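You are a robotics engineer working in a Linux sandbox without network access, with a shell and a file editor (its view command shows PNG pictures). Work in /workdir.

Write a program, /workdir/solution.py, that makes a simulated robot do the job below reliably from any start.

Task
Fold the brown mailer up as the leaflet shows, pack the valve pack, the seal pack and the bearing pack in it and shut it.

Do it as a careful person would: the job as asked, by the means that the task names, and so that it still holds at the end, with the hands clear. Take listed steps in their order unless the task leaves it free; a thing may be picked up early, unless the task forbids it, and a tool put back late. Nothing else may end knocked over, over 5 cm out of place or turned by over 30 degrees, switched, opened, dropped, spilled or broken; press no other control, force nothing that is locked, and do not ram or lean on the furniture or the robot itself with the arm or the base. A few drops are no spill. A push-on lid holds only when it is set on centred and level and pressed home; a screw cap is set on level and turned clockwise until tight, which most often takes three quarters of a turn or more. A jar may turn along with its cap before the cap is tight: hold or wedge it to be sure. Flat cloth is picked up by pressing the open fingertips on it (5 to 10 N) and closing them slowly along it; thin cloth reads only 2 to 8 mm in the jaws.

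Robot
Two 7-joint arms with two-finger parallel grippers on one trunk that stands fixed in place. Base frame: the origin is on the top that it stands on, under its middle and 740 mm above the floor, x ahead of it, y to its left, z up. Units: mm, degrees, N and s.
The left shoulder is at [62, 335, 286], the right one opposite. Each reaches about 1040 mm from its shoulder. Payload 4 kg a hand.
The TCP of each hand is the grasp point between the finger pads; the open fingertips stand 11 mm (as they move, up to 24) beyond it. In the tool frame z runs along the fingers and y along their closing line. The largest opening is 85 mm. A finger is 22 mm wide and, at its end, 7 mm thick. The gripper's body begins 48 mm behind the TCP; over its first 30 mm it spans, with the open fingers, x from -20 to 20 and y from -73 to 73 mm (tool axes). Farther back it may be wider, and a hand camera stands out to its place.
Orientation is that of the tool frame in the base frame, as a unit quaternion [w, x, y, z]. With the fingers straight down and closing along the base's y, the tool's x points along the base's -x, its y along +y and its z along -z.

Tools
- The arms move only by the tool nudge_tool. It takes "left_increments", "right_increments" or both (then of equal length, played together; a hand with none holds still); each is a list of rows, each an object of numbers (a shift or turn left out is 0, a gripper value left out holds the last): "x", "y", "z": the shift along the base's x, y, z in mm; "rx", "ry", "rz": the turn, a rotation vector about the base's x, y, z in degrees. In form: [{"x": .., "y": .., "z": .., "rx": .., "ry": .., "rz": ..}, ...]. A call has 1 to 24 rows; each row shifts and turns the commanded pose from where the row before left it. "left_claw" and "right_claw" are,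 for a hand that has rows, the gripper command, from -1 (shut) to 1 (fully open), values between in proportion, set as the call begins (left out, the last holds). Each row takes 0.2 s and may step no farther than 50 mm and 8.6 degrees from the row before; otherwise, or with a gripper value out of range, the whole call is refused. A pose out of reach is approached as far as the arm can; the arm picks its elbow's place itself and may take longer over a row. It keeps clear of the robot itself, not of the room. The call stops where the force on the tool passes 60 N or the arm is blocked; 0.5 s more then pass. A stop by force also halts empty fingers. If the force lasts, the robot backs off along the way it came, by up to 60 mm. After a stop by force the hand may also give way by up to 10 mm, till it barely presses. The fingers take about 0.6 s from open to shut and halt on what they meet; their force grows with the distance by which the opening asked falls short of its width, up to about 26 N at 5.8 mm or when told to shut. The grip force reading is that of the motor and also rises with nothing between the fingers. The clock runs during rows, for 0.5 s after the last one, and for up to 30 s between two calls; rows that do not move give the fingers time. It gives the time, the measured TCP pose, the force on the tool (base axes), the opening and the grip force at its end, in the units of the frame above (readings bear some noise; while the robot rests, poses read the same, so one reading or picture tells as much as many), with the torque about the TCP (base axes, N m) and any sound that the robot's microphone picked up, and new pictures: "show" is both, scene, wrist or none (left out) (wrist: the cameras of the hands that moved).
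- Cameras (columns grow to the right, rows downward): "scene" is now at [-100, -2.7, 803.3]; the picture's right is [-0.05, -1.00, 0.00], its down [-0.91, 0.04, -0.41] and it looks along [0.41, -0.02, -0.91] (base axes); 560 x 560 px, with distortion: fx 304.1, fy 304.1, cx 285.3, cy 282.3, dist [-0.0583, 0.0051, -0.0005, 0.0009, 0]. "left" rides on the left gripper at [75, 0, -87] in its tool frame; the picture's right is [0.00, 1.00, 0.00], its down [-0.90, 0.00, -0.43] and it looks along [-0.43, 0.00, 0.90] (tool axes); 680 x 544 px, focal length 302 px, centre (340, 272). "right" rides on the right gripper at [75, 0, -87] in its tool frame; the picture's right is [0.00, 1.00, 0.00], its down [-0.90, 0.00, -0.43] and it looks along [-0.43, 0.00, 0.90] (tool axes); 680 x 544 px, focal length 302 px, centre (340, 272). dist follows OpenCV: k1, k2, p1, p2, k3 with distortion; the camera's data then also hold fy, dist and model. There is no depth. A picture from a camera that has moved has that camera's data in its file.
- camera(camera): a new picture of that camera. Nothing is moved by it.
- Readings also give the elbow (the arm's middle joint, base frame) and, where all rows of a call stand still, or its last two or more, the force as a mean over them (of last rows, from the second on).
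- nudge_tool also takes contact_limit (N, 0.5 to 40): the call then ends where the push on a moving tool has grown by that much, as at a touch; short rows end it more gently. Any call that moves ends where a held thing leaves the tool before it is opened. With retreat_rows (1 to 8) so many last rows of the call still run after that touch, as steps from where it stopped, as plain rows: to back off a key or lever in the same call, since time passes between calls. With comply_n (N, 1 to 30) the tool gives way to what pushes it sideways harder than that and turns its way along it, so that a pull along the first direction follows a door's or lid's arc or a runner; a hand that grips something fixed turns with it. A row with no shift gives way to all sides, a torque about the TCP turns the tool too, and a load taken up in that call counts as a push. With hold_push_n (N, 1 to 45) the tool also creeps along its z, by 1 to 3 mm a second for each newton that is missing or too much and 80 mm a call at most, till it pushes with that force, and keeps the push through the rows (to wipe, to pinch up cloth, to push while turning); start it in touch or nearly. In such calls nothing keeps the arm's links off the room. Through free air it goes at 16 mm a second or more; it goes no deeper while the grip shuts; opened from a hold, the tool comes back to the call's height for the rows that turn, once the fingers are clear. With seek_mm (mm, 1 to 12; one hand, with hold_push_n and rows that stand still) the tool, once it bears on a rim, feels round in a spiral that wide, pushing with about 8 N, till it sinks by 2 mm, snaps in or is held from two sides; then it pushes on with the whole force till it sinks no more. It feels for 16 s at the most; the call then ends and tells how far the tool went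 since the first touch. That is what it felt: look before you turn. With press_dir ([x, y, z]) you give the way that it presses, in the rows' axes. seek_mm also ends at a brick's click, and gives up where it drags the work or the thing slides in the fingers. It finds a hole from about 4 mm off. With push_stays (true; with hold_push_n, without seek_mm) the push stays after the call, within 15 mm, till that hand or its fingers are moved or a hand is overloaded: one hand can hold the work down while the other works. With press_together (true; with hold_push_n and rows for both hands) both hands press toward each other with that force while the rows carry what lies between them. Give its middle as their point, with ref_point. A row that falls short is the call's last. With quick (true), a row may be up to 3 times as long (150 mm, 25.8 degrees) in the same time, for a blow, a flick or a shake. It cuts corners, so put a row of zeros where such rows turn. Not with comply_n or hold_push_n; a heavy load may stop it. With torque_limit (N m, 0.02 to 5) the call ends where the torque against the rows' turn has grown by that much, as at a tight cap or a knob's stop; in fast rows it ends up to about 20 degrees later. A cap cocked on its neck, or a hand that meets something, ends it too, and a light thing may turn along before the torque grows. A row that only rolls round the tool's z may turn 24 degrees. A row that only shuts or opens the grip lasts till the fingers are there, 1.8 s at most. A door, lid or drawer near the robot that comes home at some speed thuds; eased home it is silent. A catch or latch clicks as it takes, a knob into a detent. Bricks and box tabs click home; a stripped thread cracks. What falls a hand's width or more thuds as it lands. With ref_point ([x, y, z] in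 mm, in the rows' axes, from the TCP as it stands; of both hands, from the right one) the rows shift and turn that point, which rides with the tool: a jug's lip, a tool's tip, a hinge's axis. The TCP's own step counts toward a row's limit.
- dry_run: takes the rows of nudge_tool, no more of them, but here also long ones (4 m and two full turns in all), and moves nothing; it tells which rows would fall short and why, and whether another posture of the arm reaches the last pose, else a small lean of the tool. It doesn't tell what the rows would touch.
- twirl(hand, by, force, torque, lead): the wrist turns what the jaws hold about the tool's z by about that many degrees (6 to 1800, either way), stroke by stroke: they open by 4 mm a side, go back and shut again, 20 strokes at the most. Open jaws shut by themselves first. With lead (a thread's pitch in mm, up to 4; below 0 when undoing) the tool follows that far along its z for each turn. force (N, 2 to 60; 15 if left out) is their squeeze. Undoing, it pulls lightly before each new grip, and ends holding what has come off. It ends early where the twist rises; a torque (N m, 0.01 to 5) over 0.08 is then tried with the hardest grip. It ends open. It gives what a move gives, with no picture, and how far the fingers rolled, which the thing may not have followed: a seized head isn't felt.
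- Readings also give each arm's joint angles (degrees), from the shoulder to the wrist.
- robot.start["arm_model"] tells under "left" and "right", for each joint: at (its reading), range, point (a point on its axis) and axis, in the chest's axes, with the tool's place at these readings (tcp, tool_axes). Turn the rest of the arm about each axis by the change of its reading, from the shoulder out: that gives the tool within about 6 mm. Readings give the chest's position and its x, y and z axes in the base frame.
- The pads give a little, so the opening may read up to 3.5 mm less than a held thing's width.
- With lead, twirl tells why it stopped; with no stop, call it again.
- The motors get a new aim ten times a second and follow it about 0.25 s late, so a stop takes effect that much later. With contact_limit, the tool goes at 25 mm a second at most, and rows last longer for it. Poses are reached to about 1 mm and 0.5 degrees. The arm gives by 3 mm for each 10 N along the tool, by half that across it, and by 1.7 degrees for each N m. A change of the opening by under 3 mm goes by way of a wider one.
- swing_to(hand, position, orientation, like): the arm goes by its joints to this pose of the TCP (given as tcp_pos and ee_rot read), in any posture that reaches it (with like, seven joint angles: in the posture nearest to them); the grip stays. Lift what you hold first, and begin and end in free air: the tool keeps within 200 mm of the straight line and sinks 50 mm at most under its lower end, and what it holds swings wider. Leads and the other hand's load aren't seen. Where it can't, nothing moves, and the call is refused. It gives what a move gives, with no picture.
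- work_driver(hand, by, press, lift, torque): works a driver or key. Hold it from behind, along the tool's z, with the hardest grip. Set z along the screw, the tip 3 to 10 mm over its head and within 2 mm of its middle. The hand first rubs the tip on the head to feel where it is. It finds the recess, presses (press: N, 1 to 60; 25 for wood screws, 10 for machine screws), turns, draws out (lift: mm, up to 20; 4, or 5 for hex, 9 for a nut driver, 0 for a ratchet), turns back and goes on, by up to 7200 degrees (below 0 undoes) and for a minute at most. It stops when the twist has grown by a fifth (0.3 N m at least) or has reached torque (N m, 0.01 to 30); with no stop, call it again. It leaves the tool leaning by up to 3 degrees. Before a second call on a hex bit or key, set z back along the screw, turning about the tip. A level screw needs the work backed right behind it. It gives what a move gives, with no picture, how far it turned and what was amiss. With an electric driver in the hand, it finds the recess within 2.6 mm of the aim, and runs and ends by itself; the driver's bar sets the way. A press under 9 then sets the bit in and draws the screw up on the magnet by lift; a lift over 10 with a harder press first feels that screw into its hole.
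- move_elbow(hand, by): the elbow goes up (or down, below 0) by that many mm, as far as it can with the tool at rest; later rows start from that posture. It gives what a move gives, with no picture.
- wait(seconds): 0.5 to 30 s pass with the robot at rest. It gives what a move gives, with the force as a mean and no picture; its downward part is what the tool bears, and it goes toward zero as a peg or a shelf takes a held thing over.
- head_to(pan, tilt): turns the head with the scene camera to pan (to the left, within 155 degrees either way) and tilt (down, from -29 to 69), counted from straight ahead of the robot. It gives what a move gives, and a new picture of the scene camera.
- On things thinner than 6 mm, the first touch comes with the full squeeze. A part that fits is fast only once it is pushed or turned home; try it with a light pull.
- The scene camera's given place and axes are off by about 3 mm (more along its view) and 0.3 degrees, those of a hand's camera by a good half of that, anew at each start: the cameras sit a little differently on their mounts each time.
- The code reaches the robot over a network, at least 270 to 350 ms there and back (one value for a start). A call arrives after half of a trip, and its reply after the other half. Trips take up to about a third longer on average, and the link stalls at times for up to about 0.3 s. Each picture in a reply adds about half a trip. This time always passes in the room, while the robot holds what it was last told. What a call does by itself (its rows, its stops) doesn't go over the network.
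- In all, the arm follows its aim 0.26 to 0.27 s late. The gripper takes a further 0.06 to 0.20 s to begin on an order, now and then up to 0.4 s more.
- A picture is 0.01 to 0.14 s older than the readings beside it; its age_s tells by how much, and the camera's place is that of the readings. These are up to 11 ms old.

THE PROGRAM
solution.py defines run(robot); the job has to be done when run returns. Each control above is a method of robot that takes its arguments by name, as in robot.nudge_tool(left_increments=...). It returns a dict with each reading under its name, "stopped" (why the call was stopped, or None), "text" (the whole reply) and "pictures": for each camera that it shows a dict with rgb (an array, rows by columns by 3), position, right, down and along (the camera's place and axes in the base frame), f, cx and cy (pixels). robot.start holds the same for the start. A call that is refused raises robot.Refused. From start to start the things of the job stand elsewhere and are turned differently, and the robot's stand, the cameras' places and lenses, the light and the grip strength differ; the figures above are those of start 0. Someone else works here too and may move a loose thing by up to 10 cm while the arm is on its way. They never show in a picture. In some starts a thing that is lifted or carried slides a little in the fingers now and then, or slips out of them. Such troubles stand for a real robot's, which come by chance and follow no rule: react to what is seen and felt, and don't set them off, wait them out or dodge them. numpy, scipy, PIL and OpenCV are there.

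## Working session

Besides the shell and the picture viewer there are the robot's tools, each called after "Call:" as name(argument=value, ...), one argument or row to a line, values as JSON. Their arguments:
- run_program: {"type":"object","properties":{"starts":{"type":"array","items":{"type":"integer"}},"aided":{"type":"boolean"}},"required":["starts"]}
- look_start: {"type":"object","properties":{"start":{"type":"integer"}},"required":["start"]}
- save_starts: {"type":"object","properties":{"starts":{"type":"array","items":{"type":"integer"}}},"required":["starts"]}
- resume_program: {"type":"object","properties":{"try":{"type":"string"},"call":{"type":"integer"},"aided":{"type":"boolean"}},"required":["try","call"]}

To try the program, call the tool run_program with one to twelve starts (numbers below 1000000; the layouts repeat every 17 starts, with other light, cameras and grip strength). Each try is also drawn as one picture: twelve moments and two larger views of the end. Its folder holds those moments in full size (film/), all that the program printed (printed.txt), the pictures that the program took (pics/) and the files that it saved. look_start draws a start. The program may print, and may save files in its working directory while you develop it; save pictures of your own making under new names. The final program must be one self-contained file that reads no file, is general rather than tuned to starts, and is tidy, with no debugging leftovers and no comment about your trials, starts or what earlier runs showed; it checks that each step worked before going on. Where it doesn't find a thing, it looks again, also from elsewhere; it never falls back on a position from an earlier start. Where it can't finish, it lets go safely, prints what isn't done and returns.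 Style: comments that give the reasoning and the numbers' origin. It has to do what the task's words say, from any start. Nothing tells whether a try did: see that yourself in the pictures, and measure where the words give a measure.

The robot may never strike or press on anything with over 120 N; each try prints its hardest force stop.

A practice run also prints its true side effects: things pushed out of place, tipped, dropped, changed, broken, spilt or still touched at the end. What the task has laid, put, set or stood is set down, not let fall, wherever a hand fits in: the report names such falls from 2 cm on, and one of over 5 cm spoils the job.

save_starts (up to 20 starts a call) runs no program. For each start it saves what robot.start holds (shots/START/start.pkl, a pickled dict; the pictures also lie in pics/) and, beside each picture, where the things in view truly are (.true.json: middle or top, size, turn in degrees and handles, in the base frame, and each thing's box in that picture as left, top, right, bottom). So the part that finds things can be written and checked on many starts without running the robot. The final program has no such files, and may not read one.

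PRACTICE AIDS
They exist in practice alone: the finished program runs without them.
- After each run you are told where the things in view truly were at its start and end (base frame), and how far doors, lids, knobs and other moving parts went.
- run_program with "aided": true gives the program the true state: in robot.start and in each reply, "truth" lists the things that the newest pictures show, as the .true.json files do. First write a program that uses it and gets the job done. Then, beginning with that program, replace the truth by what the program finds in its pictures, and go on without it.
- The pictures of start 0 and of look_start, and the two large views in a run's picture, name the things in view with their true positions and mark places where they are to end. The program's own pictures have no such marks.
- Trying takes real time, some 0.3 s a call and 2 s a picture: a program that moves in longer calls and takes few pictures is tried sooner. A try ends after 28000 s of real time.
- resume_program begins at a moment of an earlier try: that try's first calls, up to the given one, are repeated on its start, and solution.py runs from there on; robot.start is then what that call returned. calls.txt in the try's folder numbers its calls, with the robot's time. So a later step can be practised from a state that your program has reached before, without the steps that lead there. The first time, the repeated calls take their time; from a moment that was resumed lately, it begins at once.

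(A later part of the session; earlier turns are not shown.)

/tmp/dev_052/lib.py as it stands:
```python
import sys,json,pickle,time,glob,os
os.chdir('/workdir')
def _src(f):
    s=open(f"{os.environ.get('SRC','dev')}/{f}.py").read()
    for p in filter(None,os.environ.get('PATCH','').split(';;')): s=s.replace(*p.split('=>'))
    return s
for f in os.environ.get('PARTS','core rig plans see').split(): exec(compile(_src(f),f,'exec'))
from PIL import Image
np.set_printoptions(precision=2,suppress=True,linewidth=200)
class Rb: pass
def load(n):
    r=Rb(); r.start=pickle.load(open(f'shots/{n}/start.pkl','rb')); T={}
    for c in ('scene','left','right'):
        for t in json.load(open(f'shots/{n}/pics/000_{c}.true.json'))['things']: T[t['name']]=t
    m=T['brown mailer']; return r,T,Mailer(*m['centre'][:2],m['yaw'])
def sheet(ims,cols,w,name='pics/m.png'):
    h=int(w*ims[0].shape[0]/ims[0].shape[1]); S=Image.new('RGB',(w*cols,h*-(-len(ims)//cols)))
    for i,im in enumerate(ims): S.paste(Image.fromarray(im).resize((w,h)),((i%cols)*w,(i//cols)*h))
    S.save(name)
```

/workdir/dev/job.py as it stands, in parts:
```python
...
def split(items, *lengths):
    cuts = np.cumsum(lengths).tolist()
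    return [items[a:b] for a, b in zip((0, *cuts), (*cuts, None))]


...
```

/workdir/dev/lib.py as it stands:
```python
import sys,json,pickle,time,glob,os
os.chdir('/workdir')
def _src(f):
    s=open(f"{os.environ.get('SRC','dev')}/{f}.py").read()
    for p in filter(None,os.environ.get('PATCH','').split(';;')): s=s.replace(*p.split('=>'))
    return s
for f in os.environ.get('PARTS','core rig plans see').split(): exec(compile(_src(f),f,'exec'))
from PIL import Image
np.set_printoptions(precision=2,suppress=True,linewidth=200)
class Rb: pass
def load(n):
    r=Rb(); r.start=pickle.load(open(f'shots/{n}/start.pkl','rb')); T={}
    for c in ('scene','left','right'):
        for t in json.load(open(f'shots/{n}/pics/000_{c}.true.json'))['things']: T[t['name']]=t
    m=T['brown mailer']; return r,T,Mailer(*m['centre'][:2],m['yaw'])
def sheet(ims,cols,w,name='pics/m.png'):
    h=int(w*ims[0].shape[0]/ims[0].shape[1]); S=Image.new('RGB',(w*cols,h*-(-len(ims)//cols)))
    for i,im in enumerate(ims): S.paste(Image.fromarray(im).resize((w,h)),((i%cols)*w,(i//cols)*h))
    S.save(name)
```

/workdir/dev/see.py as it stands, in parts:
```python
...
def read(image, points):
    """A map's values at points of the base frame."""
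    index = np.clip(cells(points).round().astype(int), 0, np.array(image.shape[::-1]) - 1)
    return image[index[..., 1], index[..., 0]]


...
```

```bash
cd /workdir; cat dev/see.py
```

```text
# ------------------------------------------------------------------ seeing

CAMERA_NAMES = ("scene", *HANDS)
ROUND = np.array([unit(p) for p in itertools.product((-1, 0, 1), repeat=3) if any(p)])


def disc(radius):
    return cv2.getStructuringElement(cv2.MORPH_ELLIPSE, (2 * radius + 1,) * 2)


def opened(mask, radius):
    return cv2.morphologyEx(mask.astype(np.uint8), cv2.MORPH_OPEN, disc(radius))


def grown(mask, radius):
    return cv2.dilate(mask.astype(np.uint8), disc(radius)) > 0


def robot_parts(rig, camera):
    """The robot as convex sets of points, a little too big, without the parts behind this camera."""
    links = [((-50, 0, 0), (15, 0, 90), 62), ((0, 0, 100), (-160, 0, 750), 33)]
    parts = []
    for hand in HANDS:
        joints = rig.joint_places(hand)
        chain = [joints[0] * (1, 1, 0), *joints[1:]]
        links += list(zip(chain, chain[1:], (62, 72, 68, 66, 56, 54)))[:4 if hand == camera else 6]
        corners = hand_corners(rig.pose(hand), float(round(rig.width(hand))), 2.5).reshape(-1, 8, 3)
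        parts += [corners[0], *corners[7 if hand == camera else 1:]]
    return parts + [np.vstack([a + r * ROUND, b + r * ROUND]) for a, b, r in links]


class View:
    """A picture without lens distortion, and what its pixels show by their colour."""

    def __init__(self, camera, picture, parts, load, mount, level):
        self.camera, self.rgb = camera, picture["rgb"]
        self.focal = np.array([picture["f"], picture.get("fy", picture["f"])])
        self.centre = np.array([picture["cx"], picture["cy"]]) - 0.5
        self.given = np.array(picture["position"], float), np.column_stack([picture[k] for k in ("right", "down", "along")])
        self.remount(mount)
        if "dist" in picture:
            lens = np.vstack([np.column_stack([np.diag(self.focal), self.centre]), W])
            self.rgb = cv2.undistort(self.rgb, lens, np.array(picture["dist"], float))
        red, green, blue = np.moveaxis(cv2.GaussianBlur(self.rgb.astype(np.float32), (0, 0), 0.8), -1, 0)
        # Shares of the whole light stay the same in the arms' shadows. In warmth the
        # card reads 0.15 to 0.28, by the camera's cast (level), and white 0.2 less.
        self.light = red + green + blue + 20
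        self.warm, self.green, self.blue = ((3 * c + 20 - self.light) / self.light for c in (red, green, blue))
        self.yellow = (self.blue < -0.34) & (self.green > 0.11) & (red > green)
        self.table = (self.green > 0.075) & (green > red + 3) & (green > blue + 3) & ~self.yellow
        self.robot, self.load = self.covered(parts), load
        self.classify(level)

    def classify(self, level):
        # In deep shade the card is lit by the green table and loses warmth; what nearly passes for it there tells
        # nothing, and under 70 no colour can be told at all.
        self.level, self.tan = level, self.warm - level + np.interp(self.light, (130, 300), (0.16, 0.1))
        self.card = (self.tan > 0) & ~self.yellow
        # The table tints the robot a little, so only strong colours count as seen past it.
        past = (self.card | self.yellow | self.table & (self.green > 0.11) | (self.blue > 0.25)) & (self.light > 150)
        self.hidden = grown(opened(self.robot & ~past, 1), 3) | (self.light < 70) & ~self.card
        self.other = ~self.card & (self.table | (self.light > 150) | (self.tan < -0.06))

    def remount(self, mount):
        """Correct the camera's given place by a shift (mm) and a turn (degrees) in its own axes."""
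        place, axes = self.given
        self.place, self.axes = place + axes @ mount[:3], axes @ Rotation.from_rotvec(mount[3:], degrees=True).as_matrix()

    def local(self, points):
        return (points - self.place) @ self.axes

    def project(self, points):
        local = self.local(points)
        return local[..., :2] / np.maximum(local[..., 2:], 8) * self.focal + self.centre

    def drawn(self, polygons):
        mask = np.zeros(self.rgb.shape[:2], np.uint8)
        for polygon in polygons:
            cv2.fillPoly(mask, [(np.clip(polygon, -8000, 8000) * 8).round().astype(np.int32)], 1, shift=3)
        return mask

    def covered(self, bodies):
        """The pixels that convex sets of points cover."""
        return self.drawn([cv2.convexHull(self.project(p).astype(np.float32)) for p in bodies if (self.local(p)[:, 2] > 15).any()]) > 0

    def sample(self, image, pixels, outside=0):
        pixels = pixels.astype(np.float32)
        return cv2.remap(image.astype(np.float32), pixels[..., 0], pixels[..., 1], cv2.INTER_LINEAR, borderValue=outside)

    def silhouette(self, box):
        return self.drawn([self.project(face) for face in box.faces()])

    def agreement(self, box):
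        """How much card, and how much else, shows inside the mailer's outline, in square mm."""
        inside = (self.silhouette(box) > 0) & ~self.hidden
        # Packs may show in the hand, and in the box once that stands.
        packs = self.load + [box.to_base(CORNERS * (92, 56, 11) + 14 * W)] * (box.rolled() == 2)
        scale = max(np.linalg.norm(box.origin - self.place), 250) / self.focal[0]
        return np.array([np.count_nonzero(inside & self.card), np.count_nonzero(inside & self.other & ~self.covered(packs))]) * scale ** 2

    def edges(self, box, mm):
        """Where the card's edge shows within so many mm of the mailer's outline.

        For each point of the outline that it is found at: the point, its
        panel, the way that moves it outward in the picture, and how far out
        the edge lies (mm)."""
        points, along, normal, panel = box.rims()
        local = self.local(points)
        scale = np.maximum(local[:, 2], 1) / self.focal[0]
        across = (self.project(points + along) - self.project(points)) @ [[0, -1], [1, 0]]
        across /= np.linalg.norm(across, axis=1, keepdims=True) + 1e-9
        points, normal, panel, local, scale = (np.concatenate([a, a]) for a in (points, normal, panel, local, scale))
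        across = np.concatenate([across, -across])
        way = np.column_stack([across, -(across * local[:, :2]).sum(1) / np.maximum(local[:, 2], 1)]) @ self.axes.T
        points = points + HINGE_W * normal * np.sign((normal * way).sum(1, keepdims=True))
        pixels = self.project(points)
        covered = self.sample(self.silhouette(box), pixels[:, None] + across[:, None] * [[-3], [2.2], [4], [7]], 1) > 0.3
        keep = covered[:, 0] & ~covered[:, 1:].any(1) & (local[:, 2] > 50)
        points, panel, way, scale, pixels, across = (a[keep] for a in (points, panel, way, scale, pixels, across))
        if not keep.any():
            return points, panel, way, scale, scale
        steps = np.arange(-44, 45)
        line = pixels[:, None] + across[:, None] * steps[:, None]
        tan, hidden = self.sample(self.tan, line), self.sample(self.hidden, line, 1)
        inner, outer = (sum(np.roll(tan, s * k, 1) for k in (2, 3)) / 2 for s in (1, -1))
        found = ((inner > 0) & (outer < -0.02) & (inner - outer > 0.08)
                 & (sum(np.roll(hidden, k, 1) for k in (-3, 0, 3)) < 0.1)
                 & (abs(steps) <= np.clip(mm / scale, 2, 40)[:, None]))
        rise = np.roll(tan, 1, 1) - np.roll(tan, -1, 1)
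        found &= (rise >= np.roll(rise, 1, 1)) & (rise >= np.roll(rise, -1, 1))
        best = np.argmin(np.where(found, abs(steps), 99), 1)
        # Blur mixes the colours in proportion, so the card's share summed across the edge places it within a pixel.
        near = np.take_along_axis(self.sample(self.warm * self.light, line), np.clip(best[:, None] + np.arange(-3, 4), 0, 88), 1)
        share = np.clip((near - near[:, -1:]) / np.maximum(near[:, :1] - near[:, -1:], 1), 0, 1)
        out = (steps[best] + share.sum(1) - 3.5) * scale
        return tuple(a[found.any(1)] for a in (points, panel, way, out, scale))


# How far off the cameras' given places and axes are (mm, degrees), as the robot's maker states.
MOUNT_SPREAD = np.array([(2.5, 2.5, 4, 0.25, 0.25, 0.25)] + [(1.4, 1.4, 2, 0.14, 0.14, 0.14)] * 2).ravel()


def agreement(views, box):
    return sum(view.agreement(box) for view in views) @ (1, -1)


def climbed(views, box):
    """The place near the mailer's where its outline takes in most card."""
    best = agreement(views, box)
    for step in (24, 12, 6, 3):
        for _ in range(6):
            moves = [box.moved(*(np.array([box.x, box.y, box.yaw]) + s * step * way)) for way in (U, V, W / 3) for s in (1, -1)]
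            scores = [agreement(views, move) for move in moves]
            if max(scores) <= best:
                break
            best, box = max(scores), moves[np.argmax(scores)]
    return box


def sought(views, box):
    """The same on a grid of places up to 135 mm and 66 degrees away."""
    steps = itertools.product(range(-135, 136, 45), range(-135, 136, 45), range(-66, 67, 22))
    return max((box.moved(box.x + x, box.y + y, box.yaw + yaw) for x, y, yaw in steps), key=lambda box: agreement(views, box))


def swept(views, box, name):
    """The fold at which a panel best covers the card in view; where the views cannot tell, the expected one."""
    angles = box.folds[name] + np.arange(-120, 61, 8)
    angles = angles[(angles > -25) & (angles < 135)]
    scores = [agreement(views, box.folded({name: a})) - (25 if name in EARS else 10) * abs(a - box.folds[name]) for a in angles]
    return box.folded({name: angles[np.argmax(scores)]})


class Eyes:
    """Takes pictures, fits the mailer's outline to them, and learns from that how the cameras sit."""

    def __init__(self, rig):
        self.rig = rig
        self.mounts, self.doubt = np.zeros(18), np.diag(MOUNT_SPREAD ** 2)
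        self.levels = dict.fromkeys(CAMERA_NAMES, 0.2)

    def mount(self, camera, mounts):
        return mounts.reshape(3, 6)[CAMERA_NAMES.index(camera)]

    def view(self, camera, picture=None):
        picture = picture or self.rig.picture(camera)
        load = [self.rig.point(hand, END) + 48 * ROUND for hand in self.rig.laden]
        return View(camera, picture, robot_parts(self.rig, camera), load, self.mount(camera, self.mounts), self.levels[camera])

    def learn_colours(self, views, box):
        for camera in CAMERA_NAMES:
            own = [view for view in views if view.camera == camera]
            warmth = np.concatenate([view.warm[(view.silhouette(box) > 0) & ~view.hidden] for view in own])
            if len(warmth) > 2000:
                self.levels[camera] = float(np.median(warmth))
            for view in own:
                view.classify(self.levels[camera])

    def fit(self, views, guess, loose, far):
        """The mailer that best fits the card's edges, with the cameras' mounts that go with it.

        loose tells for folds by how many degrees they may be off; far does so
        for the place, in mm. Gauss-Newton steps, each on the edges that lie
        nearest to the last outline. An edge counts only about as far off as
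        its point is in doubt, and that doubt shrinks from step to step."""
        doubt = block_diag(np.diag(np.array([far, far, far / 2.5, *loose.values()]) ** 2), self.doubt)
        prior = np.linalg.inv(doubt)
        moves = np.array([[name in line_of(panel) for name in loose] for panel in PANELS]).reshape(len(PANELS), -1)
        change, box = np.zeros(len(prior)), guess
        for share in np.geomspace(1.2, 0.07, 9):
            stiffness, pull, fitting = prior.copy(), -prior @ change, 0
            for view in views:
                view.remount(self.mount(view.camera, self.mounts + change[-18:]))
                points, panel, way, out, scale = view.edges(box, 2.5 + 20 * share)
                turning = lambda axis, about: np.radians((np.cross(axis, points - about) * way).sum(1))
                columns = [way[:, 0], way[:, 1], turning(W, box.origin)]
                columns += [turning(*box.crease(name)) * moves[panel, k] for k, name in enumerate(loose)]
                for camera in CAMERA_NAMES:
                    own = -1.0 * (camera == view.camera)
                    columns += [own * way @ a for a in view.axes.T] + [own * turning(a, view.place) for a in view.axes.T]
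                slopes = np.column_stack(columns)
                # An edge is good to half a pixel and the outline to 0.7 mm; neighbours err alike, so count one in five.
                noise = np.hypot(0.7, scale / 2)
                band = np.hypot(2 * noise, share * np.sqrt((slopes @ doubt * slopes).sum(1)))
                weights = 0.2 / noise ** 2 / (1 + (out / band) ** 2) ** 2
                stiffness += slopes.T @ (slopes * weights[:, None])
                pull += slopes.T @ (out * weights)
                fitting += np.count_nonzero(abs(out) < 1.5 * noise)
            change += np.linalg.solve(stiffness, pull)
            box = guess.moved(guess.x + change[0], guess.y + change[1], guess.yaw + change[2]).folded(
                {name: guess.folds[name] + angle for name, angle in zip(loose, change[3:])})
        doubt = np.linalg.inv(stiffness)
        card, other = sum(view.agreement(box) for view in views)
        return Fit(box, dict(zip(("x", "y", "yaw", *loose), np.sqrt(np.diag(doubt)))), fitting, other / max(card + other, 1),
                   self.mounts + change[-18:], doubt[-18:, -18:])

    def adopt(self, fit):
        """Keep the mounts of a good fit. Fits share their errors, so some doubt always stays."""
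        self.mounts, self.doubt = fit.mounts, fit.doubt + np.diag((0.06 * MOUNT_SPREAD) ** 2)


# spread: what is left open of the place and of each fold; edges: how many points
# of the outline lie on an edge; stray: the share of the outline that shows no card.
Fit = collections.namedtuple("Fit", "box spread edges stray mounts doubt")


# ---------------------------------------------------------------- the room
# Maps look straight down on the table, in cells of 4 mm; rows run along x.

CELL = 4.0
MAP_FROM = np.array([-900.0, -1300.0])
MAP = MAP_FROM + CELL * np.moveaxis(np.mgrid[:550, :650], 0, -1)


def mapped(views, what, height=0.0):
    """For each cell, in how many views it shows what(view)."""
    points = np.dstack([MAP, np.full(MAP.shape[:2], height)])
    return sum(view.sample(what(view), view.project(points)) for view in views)


def cells(points):
    """Points of the base frame as (column, row) of the maps."""
    return ((np.asarray(points)[..., :2] - MAP_FROM) / CELL)[..., ::-1]


def read(image, points):
    """A map's values at points of the base frame."""
    index = np.clip(cells(points).round().astype(int), 0, np.array(image.shape[::-1]) - 1)
    return image[index[..., 1], index[..., 0]]


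def painted(polygons):
    mask = np.zeros(MAP.shape[:2], np.uint8)
    for polygon in polygons:
        cv2.fillPoly(mask, [(cells(polygon) * 8).round().astype(np.int32)], 1, shift=3)
    return mask


def blobs(mask, least):
    """The places of the cells of each patch of at least so many square mm, the largest first."""
    _, labels, stats, _ = cv2.connectedComponentsWithStats(mask.astype(np.uint8))
    areas = stats[1:, cv2.CC_STAT_AREA] * CELL ** 2
    return [MAP[labels == k + 1] for k in np.argsort(-areas) if areas[k] >= least]


class Rectangle:
    """The least rectangle round points on the table; its first axis is the long one."""

    def __init__(self, points):
        middle, size, angle = cv2.minAreaRect(np.asarray(points, np.float32))
        self.middle, self.half = np.array(middle), np.sort(size)[::-1] / 2
        self.yaw = angle + 90 * (size[1] > size[0])
        self.axes = turn(W, self.yaw)[:2, :2]

    def local(self, points):
        return (np.asarray(points)[..., :2] - self.middle) @ self.axes

    def inside(self, points):
        """How far inside the points lie."""
        return (self.half - abs(self.local(points))).min(-1)


def find_blank(views, table):
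    """The flat blank's place to a few mm: where its outline takes in most card and least else."""
    votes = mapped(views, lambda view: np.where(view.hidden, 0, 2.0 * view.card - 1), CARD)
    votes = (np.clip(votes, -1, 1) * np.where(table.inside(MAP) > -60, 1, 0)).astype(np.float32)
    best, half = (0, None), 85
    for yaw in range(0, 360, 4):
        box = Mailer(*(MAP_FROM + half * CELL), yaw)
        shape = painted(box.faces())[:2 * half + 1, :2 * half + 1].astype(np.float32)
        _, score, _, (column, row) = cv2.minMaxLoc(cv2.matchTemplate(votes, shape, cv2.TM_CCORR))
        best = max(best, (score / shape.sum(), Mailer(*MAP[row + half, column + half], yaw)), key=lambda item: item[0])
    return best[1] if best[0] > 0.3 else None


def find_table(views):
    """The table is green. So is a shadow on the wall to a camera with that cast, but not half as much."""
    seen = mapped(views, lambda view: ~view.robot)
    green = mapped(views, lambda view: view.green * ~view.robot) / np.maximum(seen, 0.5)
    table = mapped(views, lambda view: view.table & ~view.robot) > 0.5
    if not (table & (green > 0.11)).any():
        return None
    own, others = np.median(green[table & (green > 0.11)]), np.percentile(green[(seen > 0.5) & (green < 0.11)], 70)
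    patches = blobs(opened(table & (green > others + 0.4 * (own - others)), 4), 15000)
    return Rectangle(np.vstack(patches)) if patches else None


def wall_beyond(views, table, back, end):
    """How far beyond this end of the table a wall stands, by where the floor, 740 mm down, meets its darker skirting.

    Where none shows, 170 mm are left for other furniture."""
    out, ahead = np.arange(-20, 181, 5), np.arange(450, 1500, 25)
    places = table.middle + (table.half[0] + out[:, None, None]) * end - ahead[:, None] * back
    points, light, count = np.dstack([places, np.full(places.shape[:2], -740)]), 0, 0
    for view in views:
        sight = view.place + (points - view.place) * view.place[2] / (view.place[2] + 740)
        seen = (view.sample(~view.robot, view.project(points)) > 0.99) & (table.inside(sight) < -30) & (view.local(points)[..., 2] > 0)
        light, count = light + seen * view.sample(view.light, view.project(points)), count + seen
    light = np.ma.masked_where(count == 0, light / np.maximum(count, 1))
    # Shadows fade in gradually; the skirting has half the light of the floor 40 mm before it.
    ratio = np.ma.median(light[8:] / light[:-8], 1).filled(1)
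    return float(out[8 + ratio.argmin()] - 10 if ratio.min() < 0.8 else 170)


class Room:
    """The table, the leaflet that stands at its back and the walls that may stand round it."""

    def __init__(self, views, table, box):
        self.table = table
        other = mapped(views, lambda view: ~view.table & ~view.robot & (view.light > 200))
        other = other > mapped(views, lambda view: view.table & ~view.hidden) + 0.5
        other = opened(other & (table.inside(MAP) > 8) & ~grown(painted(box.faces()), 3), 7)
        # Glare can bleach the table too, but only the leaflet has brown drawings on it.
        brown = mapped(views, lambda view: view.card & ~view.robot) > 0.5
        patches = [patch for patch in blobs(other, 5000) if read(brown, patch).sum() * CELL ** 2 > 500]
        hulls = [cv2.convexHull(np.vstack(patches).astype(np.float32))[:, 0]] if patches else []
        self.open = (table.inside(MAP) > 0) & ~grown(painted(hulls), 3)
        self.back = table.axes[:, 1] * np.sign(table.local(hulls[0].mean(0) if hulls else 2 * table.middle - box.origin[:2])[1])
        ends = [s * table.axes[:, 0] for s in (1, -1)]
        self.walls = [(self.back, table.half[1] + 20), *((end, table.half[0] + wall_beyond(views, table, self.back, end)) for end in ends)]
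        self.leaflets = []
        for hull in hulls:
            # It stands on the long side of its patch that faces the table's front. It is 420 mm wide, hidden or not,
            # and the shadow under it takes some 10 mm off the patch.
            corners = cv2.approxPolyDP(hull, 9, True)[:, 0]
            sides = [(a, b) for a, b in zip(corners, np.roll(corners, -1, 0)) if ((a + b) / 2 - hull.mean(0)) @ self.back < 0]
            a, b = max(sides, key=lambda side: abs(np.subtract(*side) @ table.axes[:, 0]) - abs(np.subtract(*side) @ self.back))
            rear = unit((b - a) @ [[0, 1], [-1, 0]])
            rear *= np.sign(rear @ self.back)
            self.leaflets.append(((a + b) / 2 - 10 * rear, rear, 210 + abs(420 - np.linalg.norm(b - a)) / 2))

    def gap(self, points):
        """Distance to the walls and to the leaflet, an A3 board that leans back by 27 degrees.

        A wall is taken to stand at the table's back; the front is where a person would stand."""
        places, z = points[..., :2] - self.table.middle, points[..., 2]
        gap = np.min([far - places @ way for way, far in self.walls], 0)
        for foot, rear, half in self.leaflets:
            places = points[..., :2] - foot
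            beyond = np.stack([abs(places @ (rear[1], -rear[0])) - half, z * sin(27) - places @ rear * cos(27), z - 270])
            gap = np.minimum(gap, np.linalg.norm(np.maximum(beyond, 0), axis=0) + np.minimum(beyond.max(0), 0))
        return gap


# --------------------------------------------------------------- the packs

PACK_SIZES = {"valve pack": (85, 40, 20), "seal pack": (60, 45, 17), "bearing pack": (75, 35, 17)}


class Pack(collections.namedtuple("Pack", "x y yaw size")):
    """A pack as it lies: size is its length, width and height that way up."""

    def pose(self):
        return np.array([self.x, self.y, 0]), turn(W, self.yaw)

    def corners(self, spare=0.0):
        middle = (self.x, self.y, self.size[2] / 2)
        return CORNERS * (np.divide(self.size, 2) + (spare, spare, 0)) @ turn(W, self.yaw).T + middle

    def footprint(self, spare=0.0):
        return cv2.convexHull(self.corners(spare)[:, :2].astype(np.float32))[:, 0]

    def points(self):
        grid = np.stack(np.meshgrid(*(np.linspace(-a / 2, a / 2, 2 + int(a / 10)) for a in self.size)), -1).reshape(-1, 3)
        return grid @ turn(W, self.yaw).T + (self.x, self.y, self.size[2] / 2)


def glare(view):
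    """Where the light bleaches the table. A label is as pale, but has lettering within every 25 pixels."""
    return opened((view.light > 450) & (view.green > np.maximum(view.warm, view.blue) + 0.02), 12) > 0


def likeness(view, name):
    """How much each pixel looks like this pack: its own colour counts fully, its white label less."""
    blue = (view.blue > 0.2) & ~view.table
    plain = ~(blue | view.yellow | view.card | view.table | glare(view))
    if name == "bearing pack":
        # Its dark rim is so thin that from afar it only darkens the table's green.
        own = grown(plain, 2) & (view.light < 0.85 * cv2.blur(view.light, (21, 21)))
        plain = grown(plain, 1)
    else:
        own = blue if name == "valve pack" else view.yellow
    # Blurred into the label, yellow takes on the card's colour.
    plain |= view.card & grown(own, 3) & (name == "seal pack")
    return np.where(view.hidden, 0, np.where(own, 1, np.where(plain, 0.8, -1))).astype(np.float32), own


def fit_pack(views, name, seeds, free, tumbled):
    """The pack near a seed, on the free part of the table, whose outline takes in most of its colours; and how sure that is (0 to 1)."""
    looks = [(view, *likeness(view, name)) for view in views]

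    def sums(pack, spare=0.0):
        """Likeness, own colour and visible area inside the outline, summed over the views."""
        total = np.zeros(3)
        for view, like, own in looks:
            outline = view.project(pack.corners(spare))
            low, high = np.clip(np.int32([outline.min(0), outline.max(0) + 2]), 0, like.shape[::-1])
            if (high > low).all() and view.local(pack.corners())[:, 2].min() > 40:
                window = slice(low[1], high[1]), slice(low[0], high[0])
                mask = np.zeros(like[window].shape, np.uint8)
                cv2.fillConvexPoly(mask, cv2.convexHull(np.int32((outline - low) * 8)), 255, cv2.LINE_AA, 3)
                total += [(mask * image[window]).sum(dtype=float) for image in (like, own, ~view.hidden)]
        return total

    def climb(pack, steps):
        best = sums(pack)[0]
        for step in steps:
            for _ in range(8):
                moves = [pack._replace(**{key: getattr(pack, key) + s * step * (1 + (key == "yaw"))})
                         for key in ("x", "y", "yaw") for s in (1, -1)]
                scores = [sums(move)[0] for move in moves]
                if max(scores) <= best:
                    break
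                best, pack = max(scores), moves[np.argmax(scores)]
        return pack

    def sureness(pack):
        """Its colours must fill the outline and end there."""
        (like, own, seen), around = sums(pack), sums(pack, 7)
        ring = (around[0] - like) / max(around[2] - seen, 1)
        return (like / max(seen, 1) - (1 + ring) / 2) * min(8 * own / max(seen, 1), 1) * min(seen / (150 * 255), 1)

    length, width, height = PACK_SIZES[name]
    found = []
    for x, y in seeds:
        # A pack that has slipped from the hand may have come to lie on its side.
        for size, odds in (((length, width, height), 1), ((length, height, width), 0.85), ((width, height, length), 0.7))[:1 + 2 * tumbled]:
            tries = [Pack(x, y, yaw, size) for yaw in range(0, 180, 20)]
            if sums(tries[0], 15)[1] > 10 * 255:
                pack = climb(max(tries, key=lambda pack: sums(pack)[0]), (8, 4, 2))
                found.append((sureness(pack) * odds * read(free, pack.corners(-8)).all(), pack))
    sure, pack = max(found, key=lambda item: item[0], default=(0, None))
    return (climb(pack, (1, 0.5)), sure) if sure > 0.3 else (None, sure)


def pack_seeds(views, free):
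    """Middles of small patches on the free part of the table that are neither table nor card."""
    seeds = []
    for view in views:
        other = mapped([view], lambda view: ~(view.table | glare(view) | view.card & ~grown(view.yellow, 3) | view.hidden), 15) > 0.5
        for patch in blobs(opened(other & free, 1), 500):
            if len(patch) * CELL ** 2 < 12000 and all(np.linalg.norm(patch.mean(0) - seed) > 20 for seed in seeds):
                seeds.append(patch.mean(0))
    return seeds
```

```bash
cd /workdir; cat dev/rl.py; cat dev/q39.py; ls runs | tail -40; ls runs/063_start134/pics | head
```

```text
exec(open('/workdir/dev/lib2.py').read())
def load_run(d):
    L=pickle.load(open(f'runs/{d}/log.pkl','rb')); r=Rb(); r.start=L['start']; return L,Rig(r)
def texts(L,*calls):
    for c,n,k,x in L['replies']:
        if c in calls: print(c,n,{a:(len(b) if isinstance(b,list) else b) for a,b in k.items()},x['stopped'],'\n',x['text'][:420])
def views_of(d,L,rig,call):
    """the three views of the look that began after this call"""
    lk=[l for l in L['looks'] if l['call']==call][0]; eyes=Eyes(rig); eyes.mounts,eyes.doubt,eyes.levels=lk['mounts'],lk['doubt'],dict(lk['levels'])
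    files={}
    for f in sorted(glob.glob(f'runs/{d}/pics/*.json')):
        if not f.endswith('true.json'): j=json.load(open(f)); files.setdefault((tuple(np.round(j['position'],1)),j.get('age_s')),[]).append(f[:-5]+'.png')
    views=[]
    for c,n,k,x in L['replies']:
        if call<c<=call+3:
            if n=='head_to': rig.reply=x
            for cam,p in x['pictures'].items():
                f=files[tuple(np.round(p['position'],1)),p.get('age_s')]; f=min(f,key=lambda q: abs(int(os.path.basename(q).split('_')[0])-c-8))
                views.append(eyes.view(cam,p|{'rgb':np.array(Image.open(f).convert('RGB'))}))
    return lk,eyes,views
def overlay(views,boxes,name='pics/m.png',w=620,mask=False):
    ims=[]
    for v in views:
        im=v.rgb.copy()
        if mask:
            bad=(v.silhouette(boxes[0])>0)&~v.hidden&~v.card; im[bad]=(255,0,255); im[v.hidden]//=2
        for b,col in zip(boxes,((255,255,0),(0,255,255))):
            for f in b.faces()[::2]: cv2.polylines(im,[np.clip(v.project(f),-5000,5000).round().astype(np.int32)],True,col)
        ims.append(cv2.resize(im,(680,544)) if v.camera!='scene' else cv2.resize(im[120:440,80:480],(680,544)))
    sheet(ims,3,w,name)
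def load_snap(d,call):
    L,rig=load_run(d); s=L['snaps'][call]; S=pickle.load(open(f'runs/{d}/scene.pkl','rb')); sc=Scene(rig); vars(rig).update(s['rig']); rig.reply=s['reply']
    sc.room=Room.__new__(Room); vars(sc.room).update(S['room']); sc.room.table=Rectangle.__new__(Rectangle); vars(sc.room.table).update(S['table']); rig.obstacles.append(sc.room.gap)
    sc.box=Mailer(*s['box']); sc.doubts=s['doubts']; sc.packs={n:Pack(*p[:4]) for n,p in s['packs'].items()}
    return L,rig,sc,Chooser(rig,sc.room)
# replay a pack search: RUN snapcall searchcall name
exec(open('/workdir/dev/rl.py').read())
d,c0,c,name=sys.argv[1],int(sys.argv[2]),int(sys.argv[3]),sys.argv[4]+' pack'
L,rig,sc,ch=load_snap(d,c0); s=L['snaps'][c0]; sc.eyes.mounts,sc.eyes.doubt,sc.eyes.levels=s['eyes']
L['looks'].append(dict(call=c-3,mounts=s['eyes'][0],doubt=s['eyes'][1],levels=s['eyes'][2]))
rig.reply=[x for q,n,k,x in L['replies'] if q==c][0]
lk,eyes,views=views_of(d,L,rig,c-3); last=Pack(*map(float,sys.argv[5:8]),PACK_SIZES[name]) if len(sys.argv)>5 else sc.packs.get(name); print(last,[v.camera for v in views])
p,o=fit_pack(views,name,[last[:2]],sc.room.open,False); print('near',p,o)
for v in views: print(v.camera,fit_pack([v],name,[last[:2]],sc.room.open,False))
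seeds=pack_seeds(views,sc.room.open); print(np.round(seeds))
for sd in seeds: print(np.round(sd),fit_pack(views,name,[sd],sc.room.open,True))
print('table',sc.room.table.middle,sc.room.table.half,sc.room.table.yaw)
ims=[]
for v in views:
    like,own=likeness(v,name); im=v.rgb.copy(); m=im.copy(); m[like>0.9]=(255,0,0); m[(like>0.5)&(like<0.9)]=(255,255,0); m[like==0]//=3
    for a in (im,m):
        cv2.polylines(a,[cv2.convexHull(v.project(last.corners()).astype(np.int32))],True,(255,0,255))
    ims.append((cv2.resize(im,(680,544)),cv2.resize(m,(680,544))))
sheet([i[0] for i in ims]+[i[1] for i in ims],3,600,'pics/m.png')
057_start83
058_start100
058_start101
058_start85
058_start86
058_start87
058_start88
058_start90
058_start91
058_start92
058_start95
058_start96
058_start98
059_start90
060_start98
061_start102
061_start104
061_start105
061_start106
061_start107
061_start108
061_start109
061_start111
061_start112
061_start115
061_start116
061_start118
062_start115
063_start120
063_start122
063_start124
063_start125
063_start127
063_start129
063_start130
063_start132
063_start134
063_start141
063_start142
063_start149
000_left.json
000_left.png
000_right.json
000_right.png
000_scene.json
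000_scene.png
002_scene.json
002_scene.png
003_scene.json
003_scene.png
```

```bash
cd /workdir; cat > dev/q51.py <<'E'
# pixels that a looser yellow would add, against the true seal box
import glob,json,numpy as np,cv2,sys,random
from PIL import Image
rows=[]
for d in sorted(glob.glob('runs/06[13]_*')+glob.glob('runs/058_*')):
    fs=sorted(glob.glob(d+'/pics/*.png')); random.seed(1); worst=(0,None)
    for f in fs[::9]:
        rgb=np.array(Image.open(f).convert('RGB')).astype(np.float32); r,g,b=np.moveaxis(cv2.GaussianBlur(rgb,(0,0),0.8),-1,0); L=r+g+b+20
        w,gr,bl=((3*c+20-L)/L for c in (r,g,b))
        old=(bl<-0.34)&(gr>0.11)&(r>g); new=(bl<-0.34)&(gr>0.11)&(r>0.9*g)
        add=new&~old; n=add.sum()
        if n>worst[0]: worst=(n,f,old.sum())
    print(worst)
E
python3 dev/q51.py
```

```text
(np.int64(124), 'runs/058_start100/pics/321_right.png', np.int64(1481))
(np.int64(159), 'runs/058_start101/pics/434_right.png', np.int64(5917))
(np.int64(1270), 'runs/058_start85/pics/153_right.png', np.int64(7673))
(np.int64(183), 'runs/058_start86/pics/170_right.png', np.int64(4072))
(np.int64(56), 'runs/058_start87/pics/219_right.png', np.int64(1927))
(np.int64(1012), 'runs/058_start88/pics/344_right.png', np.int64(8187))
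(np.int64(1175), 'runs/058_start90/pics/137_left.png', np.int64(2015))
(np.int64(221), 'runs/058_start91/pics/430_left.png', np.int64(2789))
(np.int64(56), 'runs/058_start92/pics/010_right.png', np.int64(1977))
(np.int64(113), 'runs/058_start95/pics/487_left.png', np.int64(1736))
(np.int64(47), 'runs/058_start96/pics/072_right.png', np.int64(1016))
(np.int64(757), 'runs/058_start98/pics/139_left.png', np.int64(4022))
(np.int64(1083), 'runs/061_start102/pics/168_right.png', np.int64(7402))
(np.int64(59), 'runs/061_start104/pics/154_right.png', np.int64(1808))
(np.int64(158), 'runs/061_start105/pics/038_left.png', np.int64(3931))
(np.int64(745), 'runs/061_start106/pics/296_left.png', np.int64(1158))
(np.int64(345), 'runs/061_start107/pics/138_left.png', np.int64(3344))
(np.int64(63), 'runs/061_start108/pics/010_left.png', np.int64(293))
(np.int64(118), 'runs/061_start109/pics/370_right.png', np.int64(141))
(np.int64(153), 'runs/061_start111/pics/491_right.png', np.int64(2964))
(np.int64(101), 'runs/061_start112/pics/313_left.png', np.int64(2159))
(np.int64(523), 'runs/061_start115/pics/137_left.png', np.int64(3334))
(np.int64(91), 'runs/061_start116/pics/228_right.png', np.int64(7757))
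(np.int64(317), 'runs/061_start118/pics/471_right.png', np.int64(5692))
(np.int64(138), 'runs/063_start120/pics/164_right.png', np.int64(9186))
(np.int64(210), 'runs/063_start122/pics/069_right.png', np.int64(808))
(np.int64(1041), 'runs/063_start124/pics/145_left.png', np.int64(3053))
(np.int64(603), 'runs/063_start125/pics/142_left.png', np.int64(4913))
(np.int64(510), 'runs/063_start127/pics/154_right.png', np.int64(5760))
(np.int64(121), 'runs/063_start129/pics/515_left.png', np.int64(1776))
(np.int64(29), 'runs/063_start130/pics/112_scene.png', np.int64(284))
(np.int64(1030), 'runs/063_start132/pics/138_left.png', np.int64(5430))
(np.int64(3646), 'runs/063_start134/pics/462_right.png', np.int64(3140))
(np.int64(859), 'runs/063_start141/pics/141_left.png', np.int64(3460))
(np.int64(201), 'runs/063_start142/pics/443_left.png', np.int64(3060))
(np.int64(363), 'runs/063_start149/pics/145_left.png', np.int64(4263))
```

```bash
cd /workdir; cat > dev/q52.py <<'E'
exec(open('/workdir/dev/lib2.py').read())
ims=[]
for f in 'runs/058_start85/pics/153_right.png runs/058_start90/pics/137_left.png runs/061_start106/pics/296_left.png runs/063_start134/pics/462_right.png runs/063_start124/pics/145_left.png runs/063_start132/pics/138_left.png'.split():
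    im=np.array(Image.open(f).convert('RGB')); rgb=im.astype(np.float32); r,g,b=np.moveaxis(cv2.GaussianBlur(rgb,(0,0),0.8),-1,0); L=r+g+b+20
    w,gr,bl=((3*c+20-L)/L for c in (r,g,b))
    old=(bl<-0.34)&(gr>0.11)&(r>g); new=(bl<-0.34)&(gr>0.11)&(r>0.9*g)
    im[new&~old]=(255,0,255); ims.append(im)
sheet(ims,3,560,'pics/m.png')
E
python3 dev/q52.py
```

```text
(no output)
```

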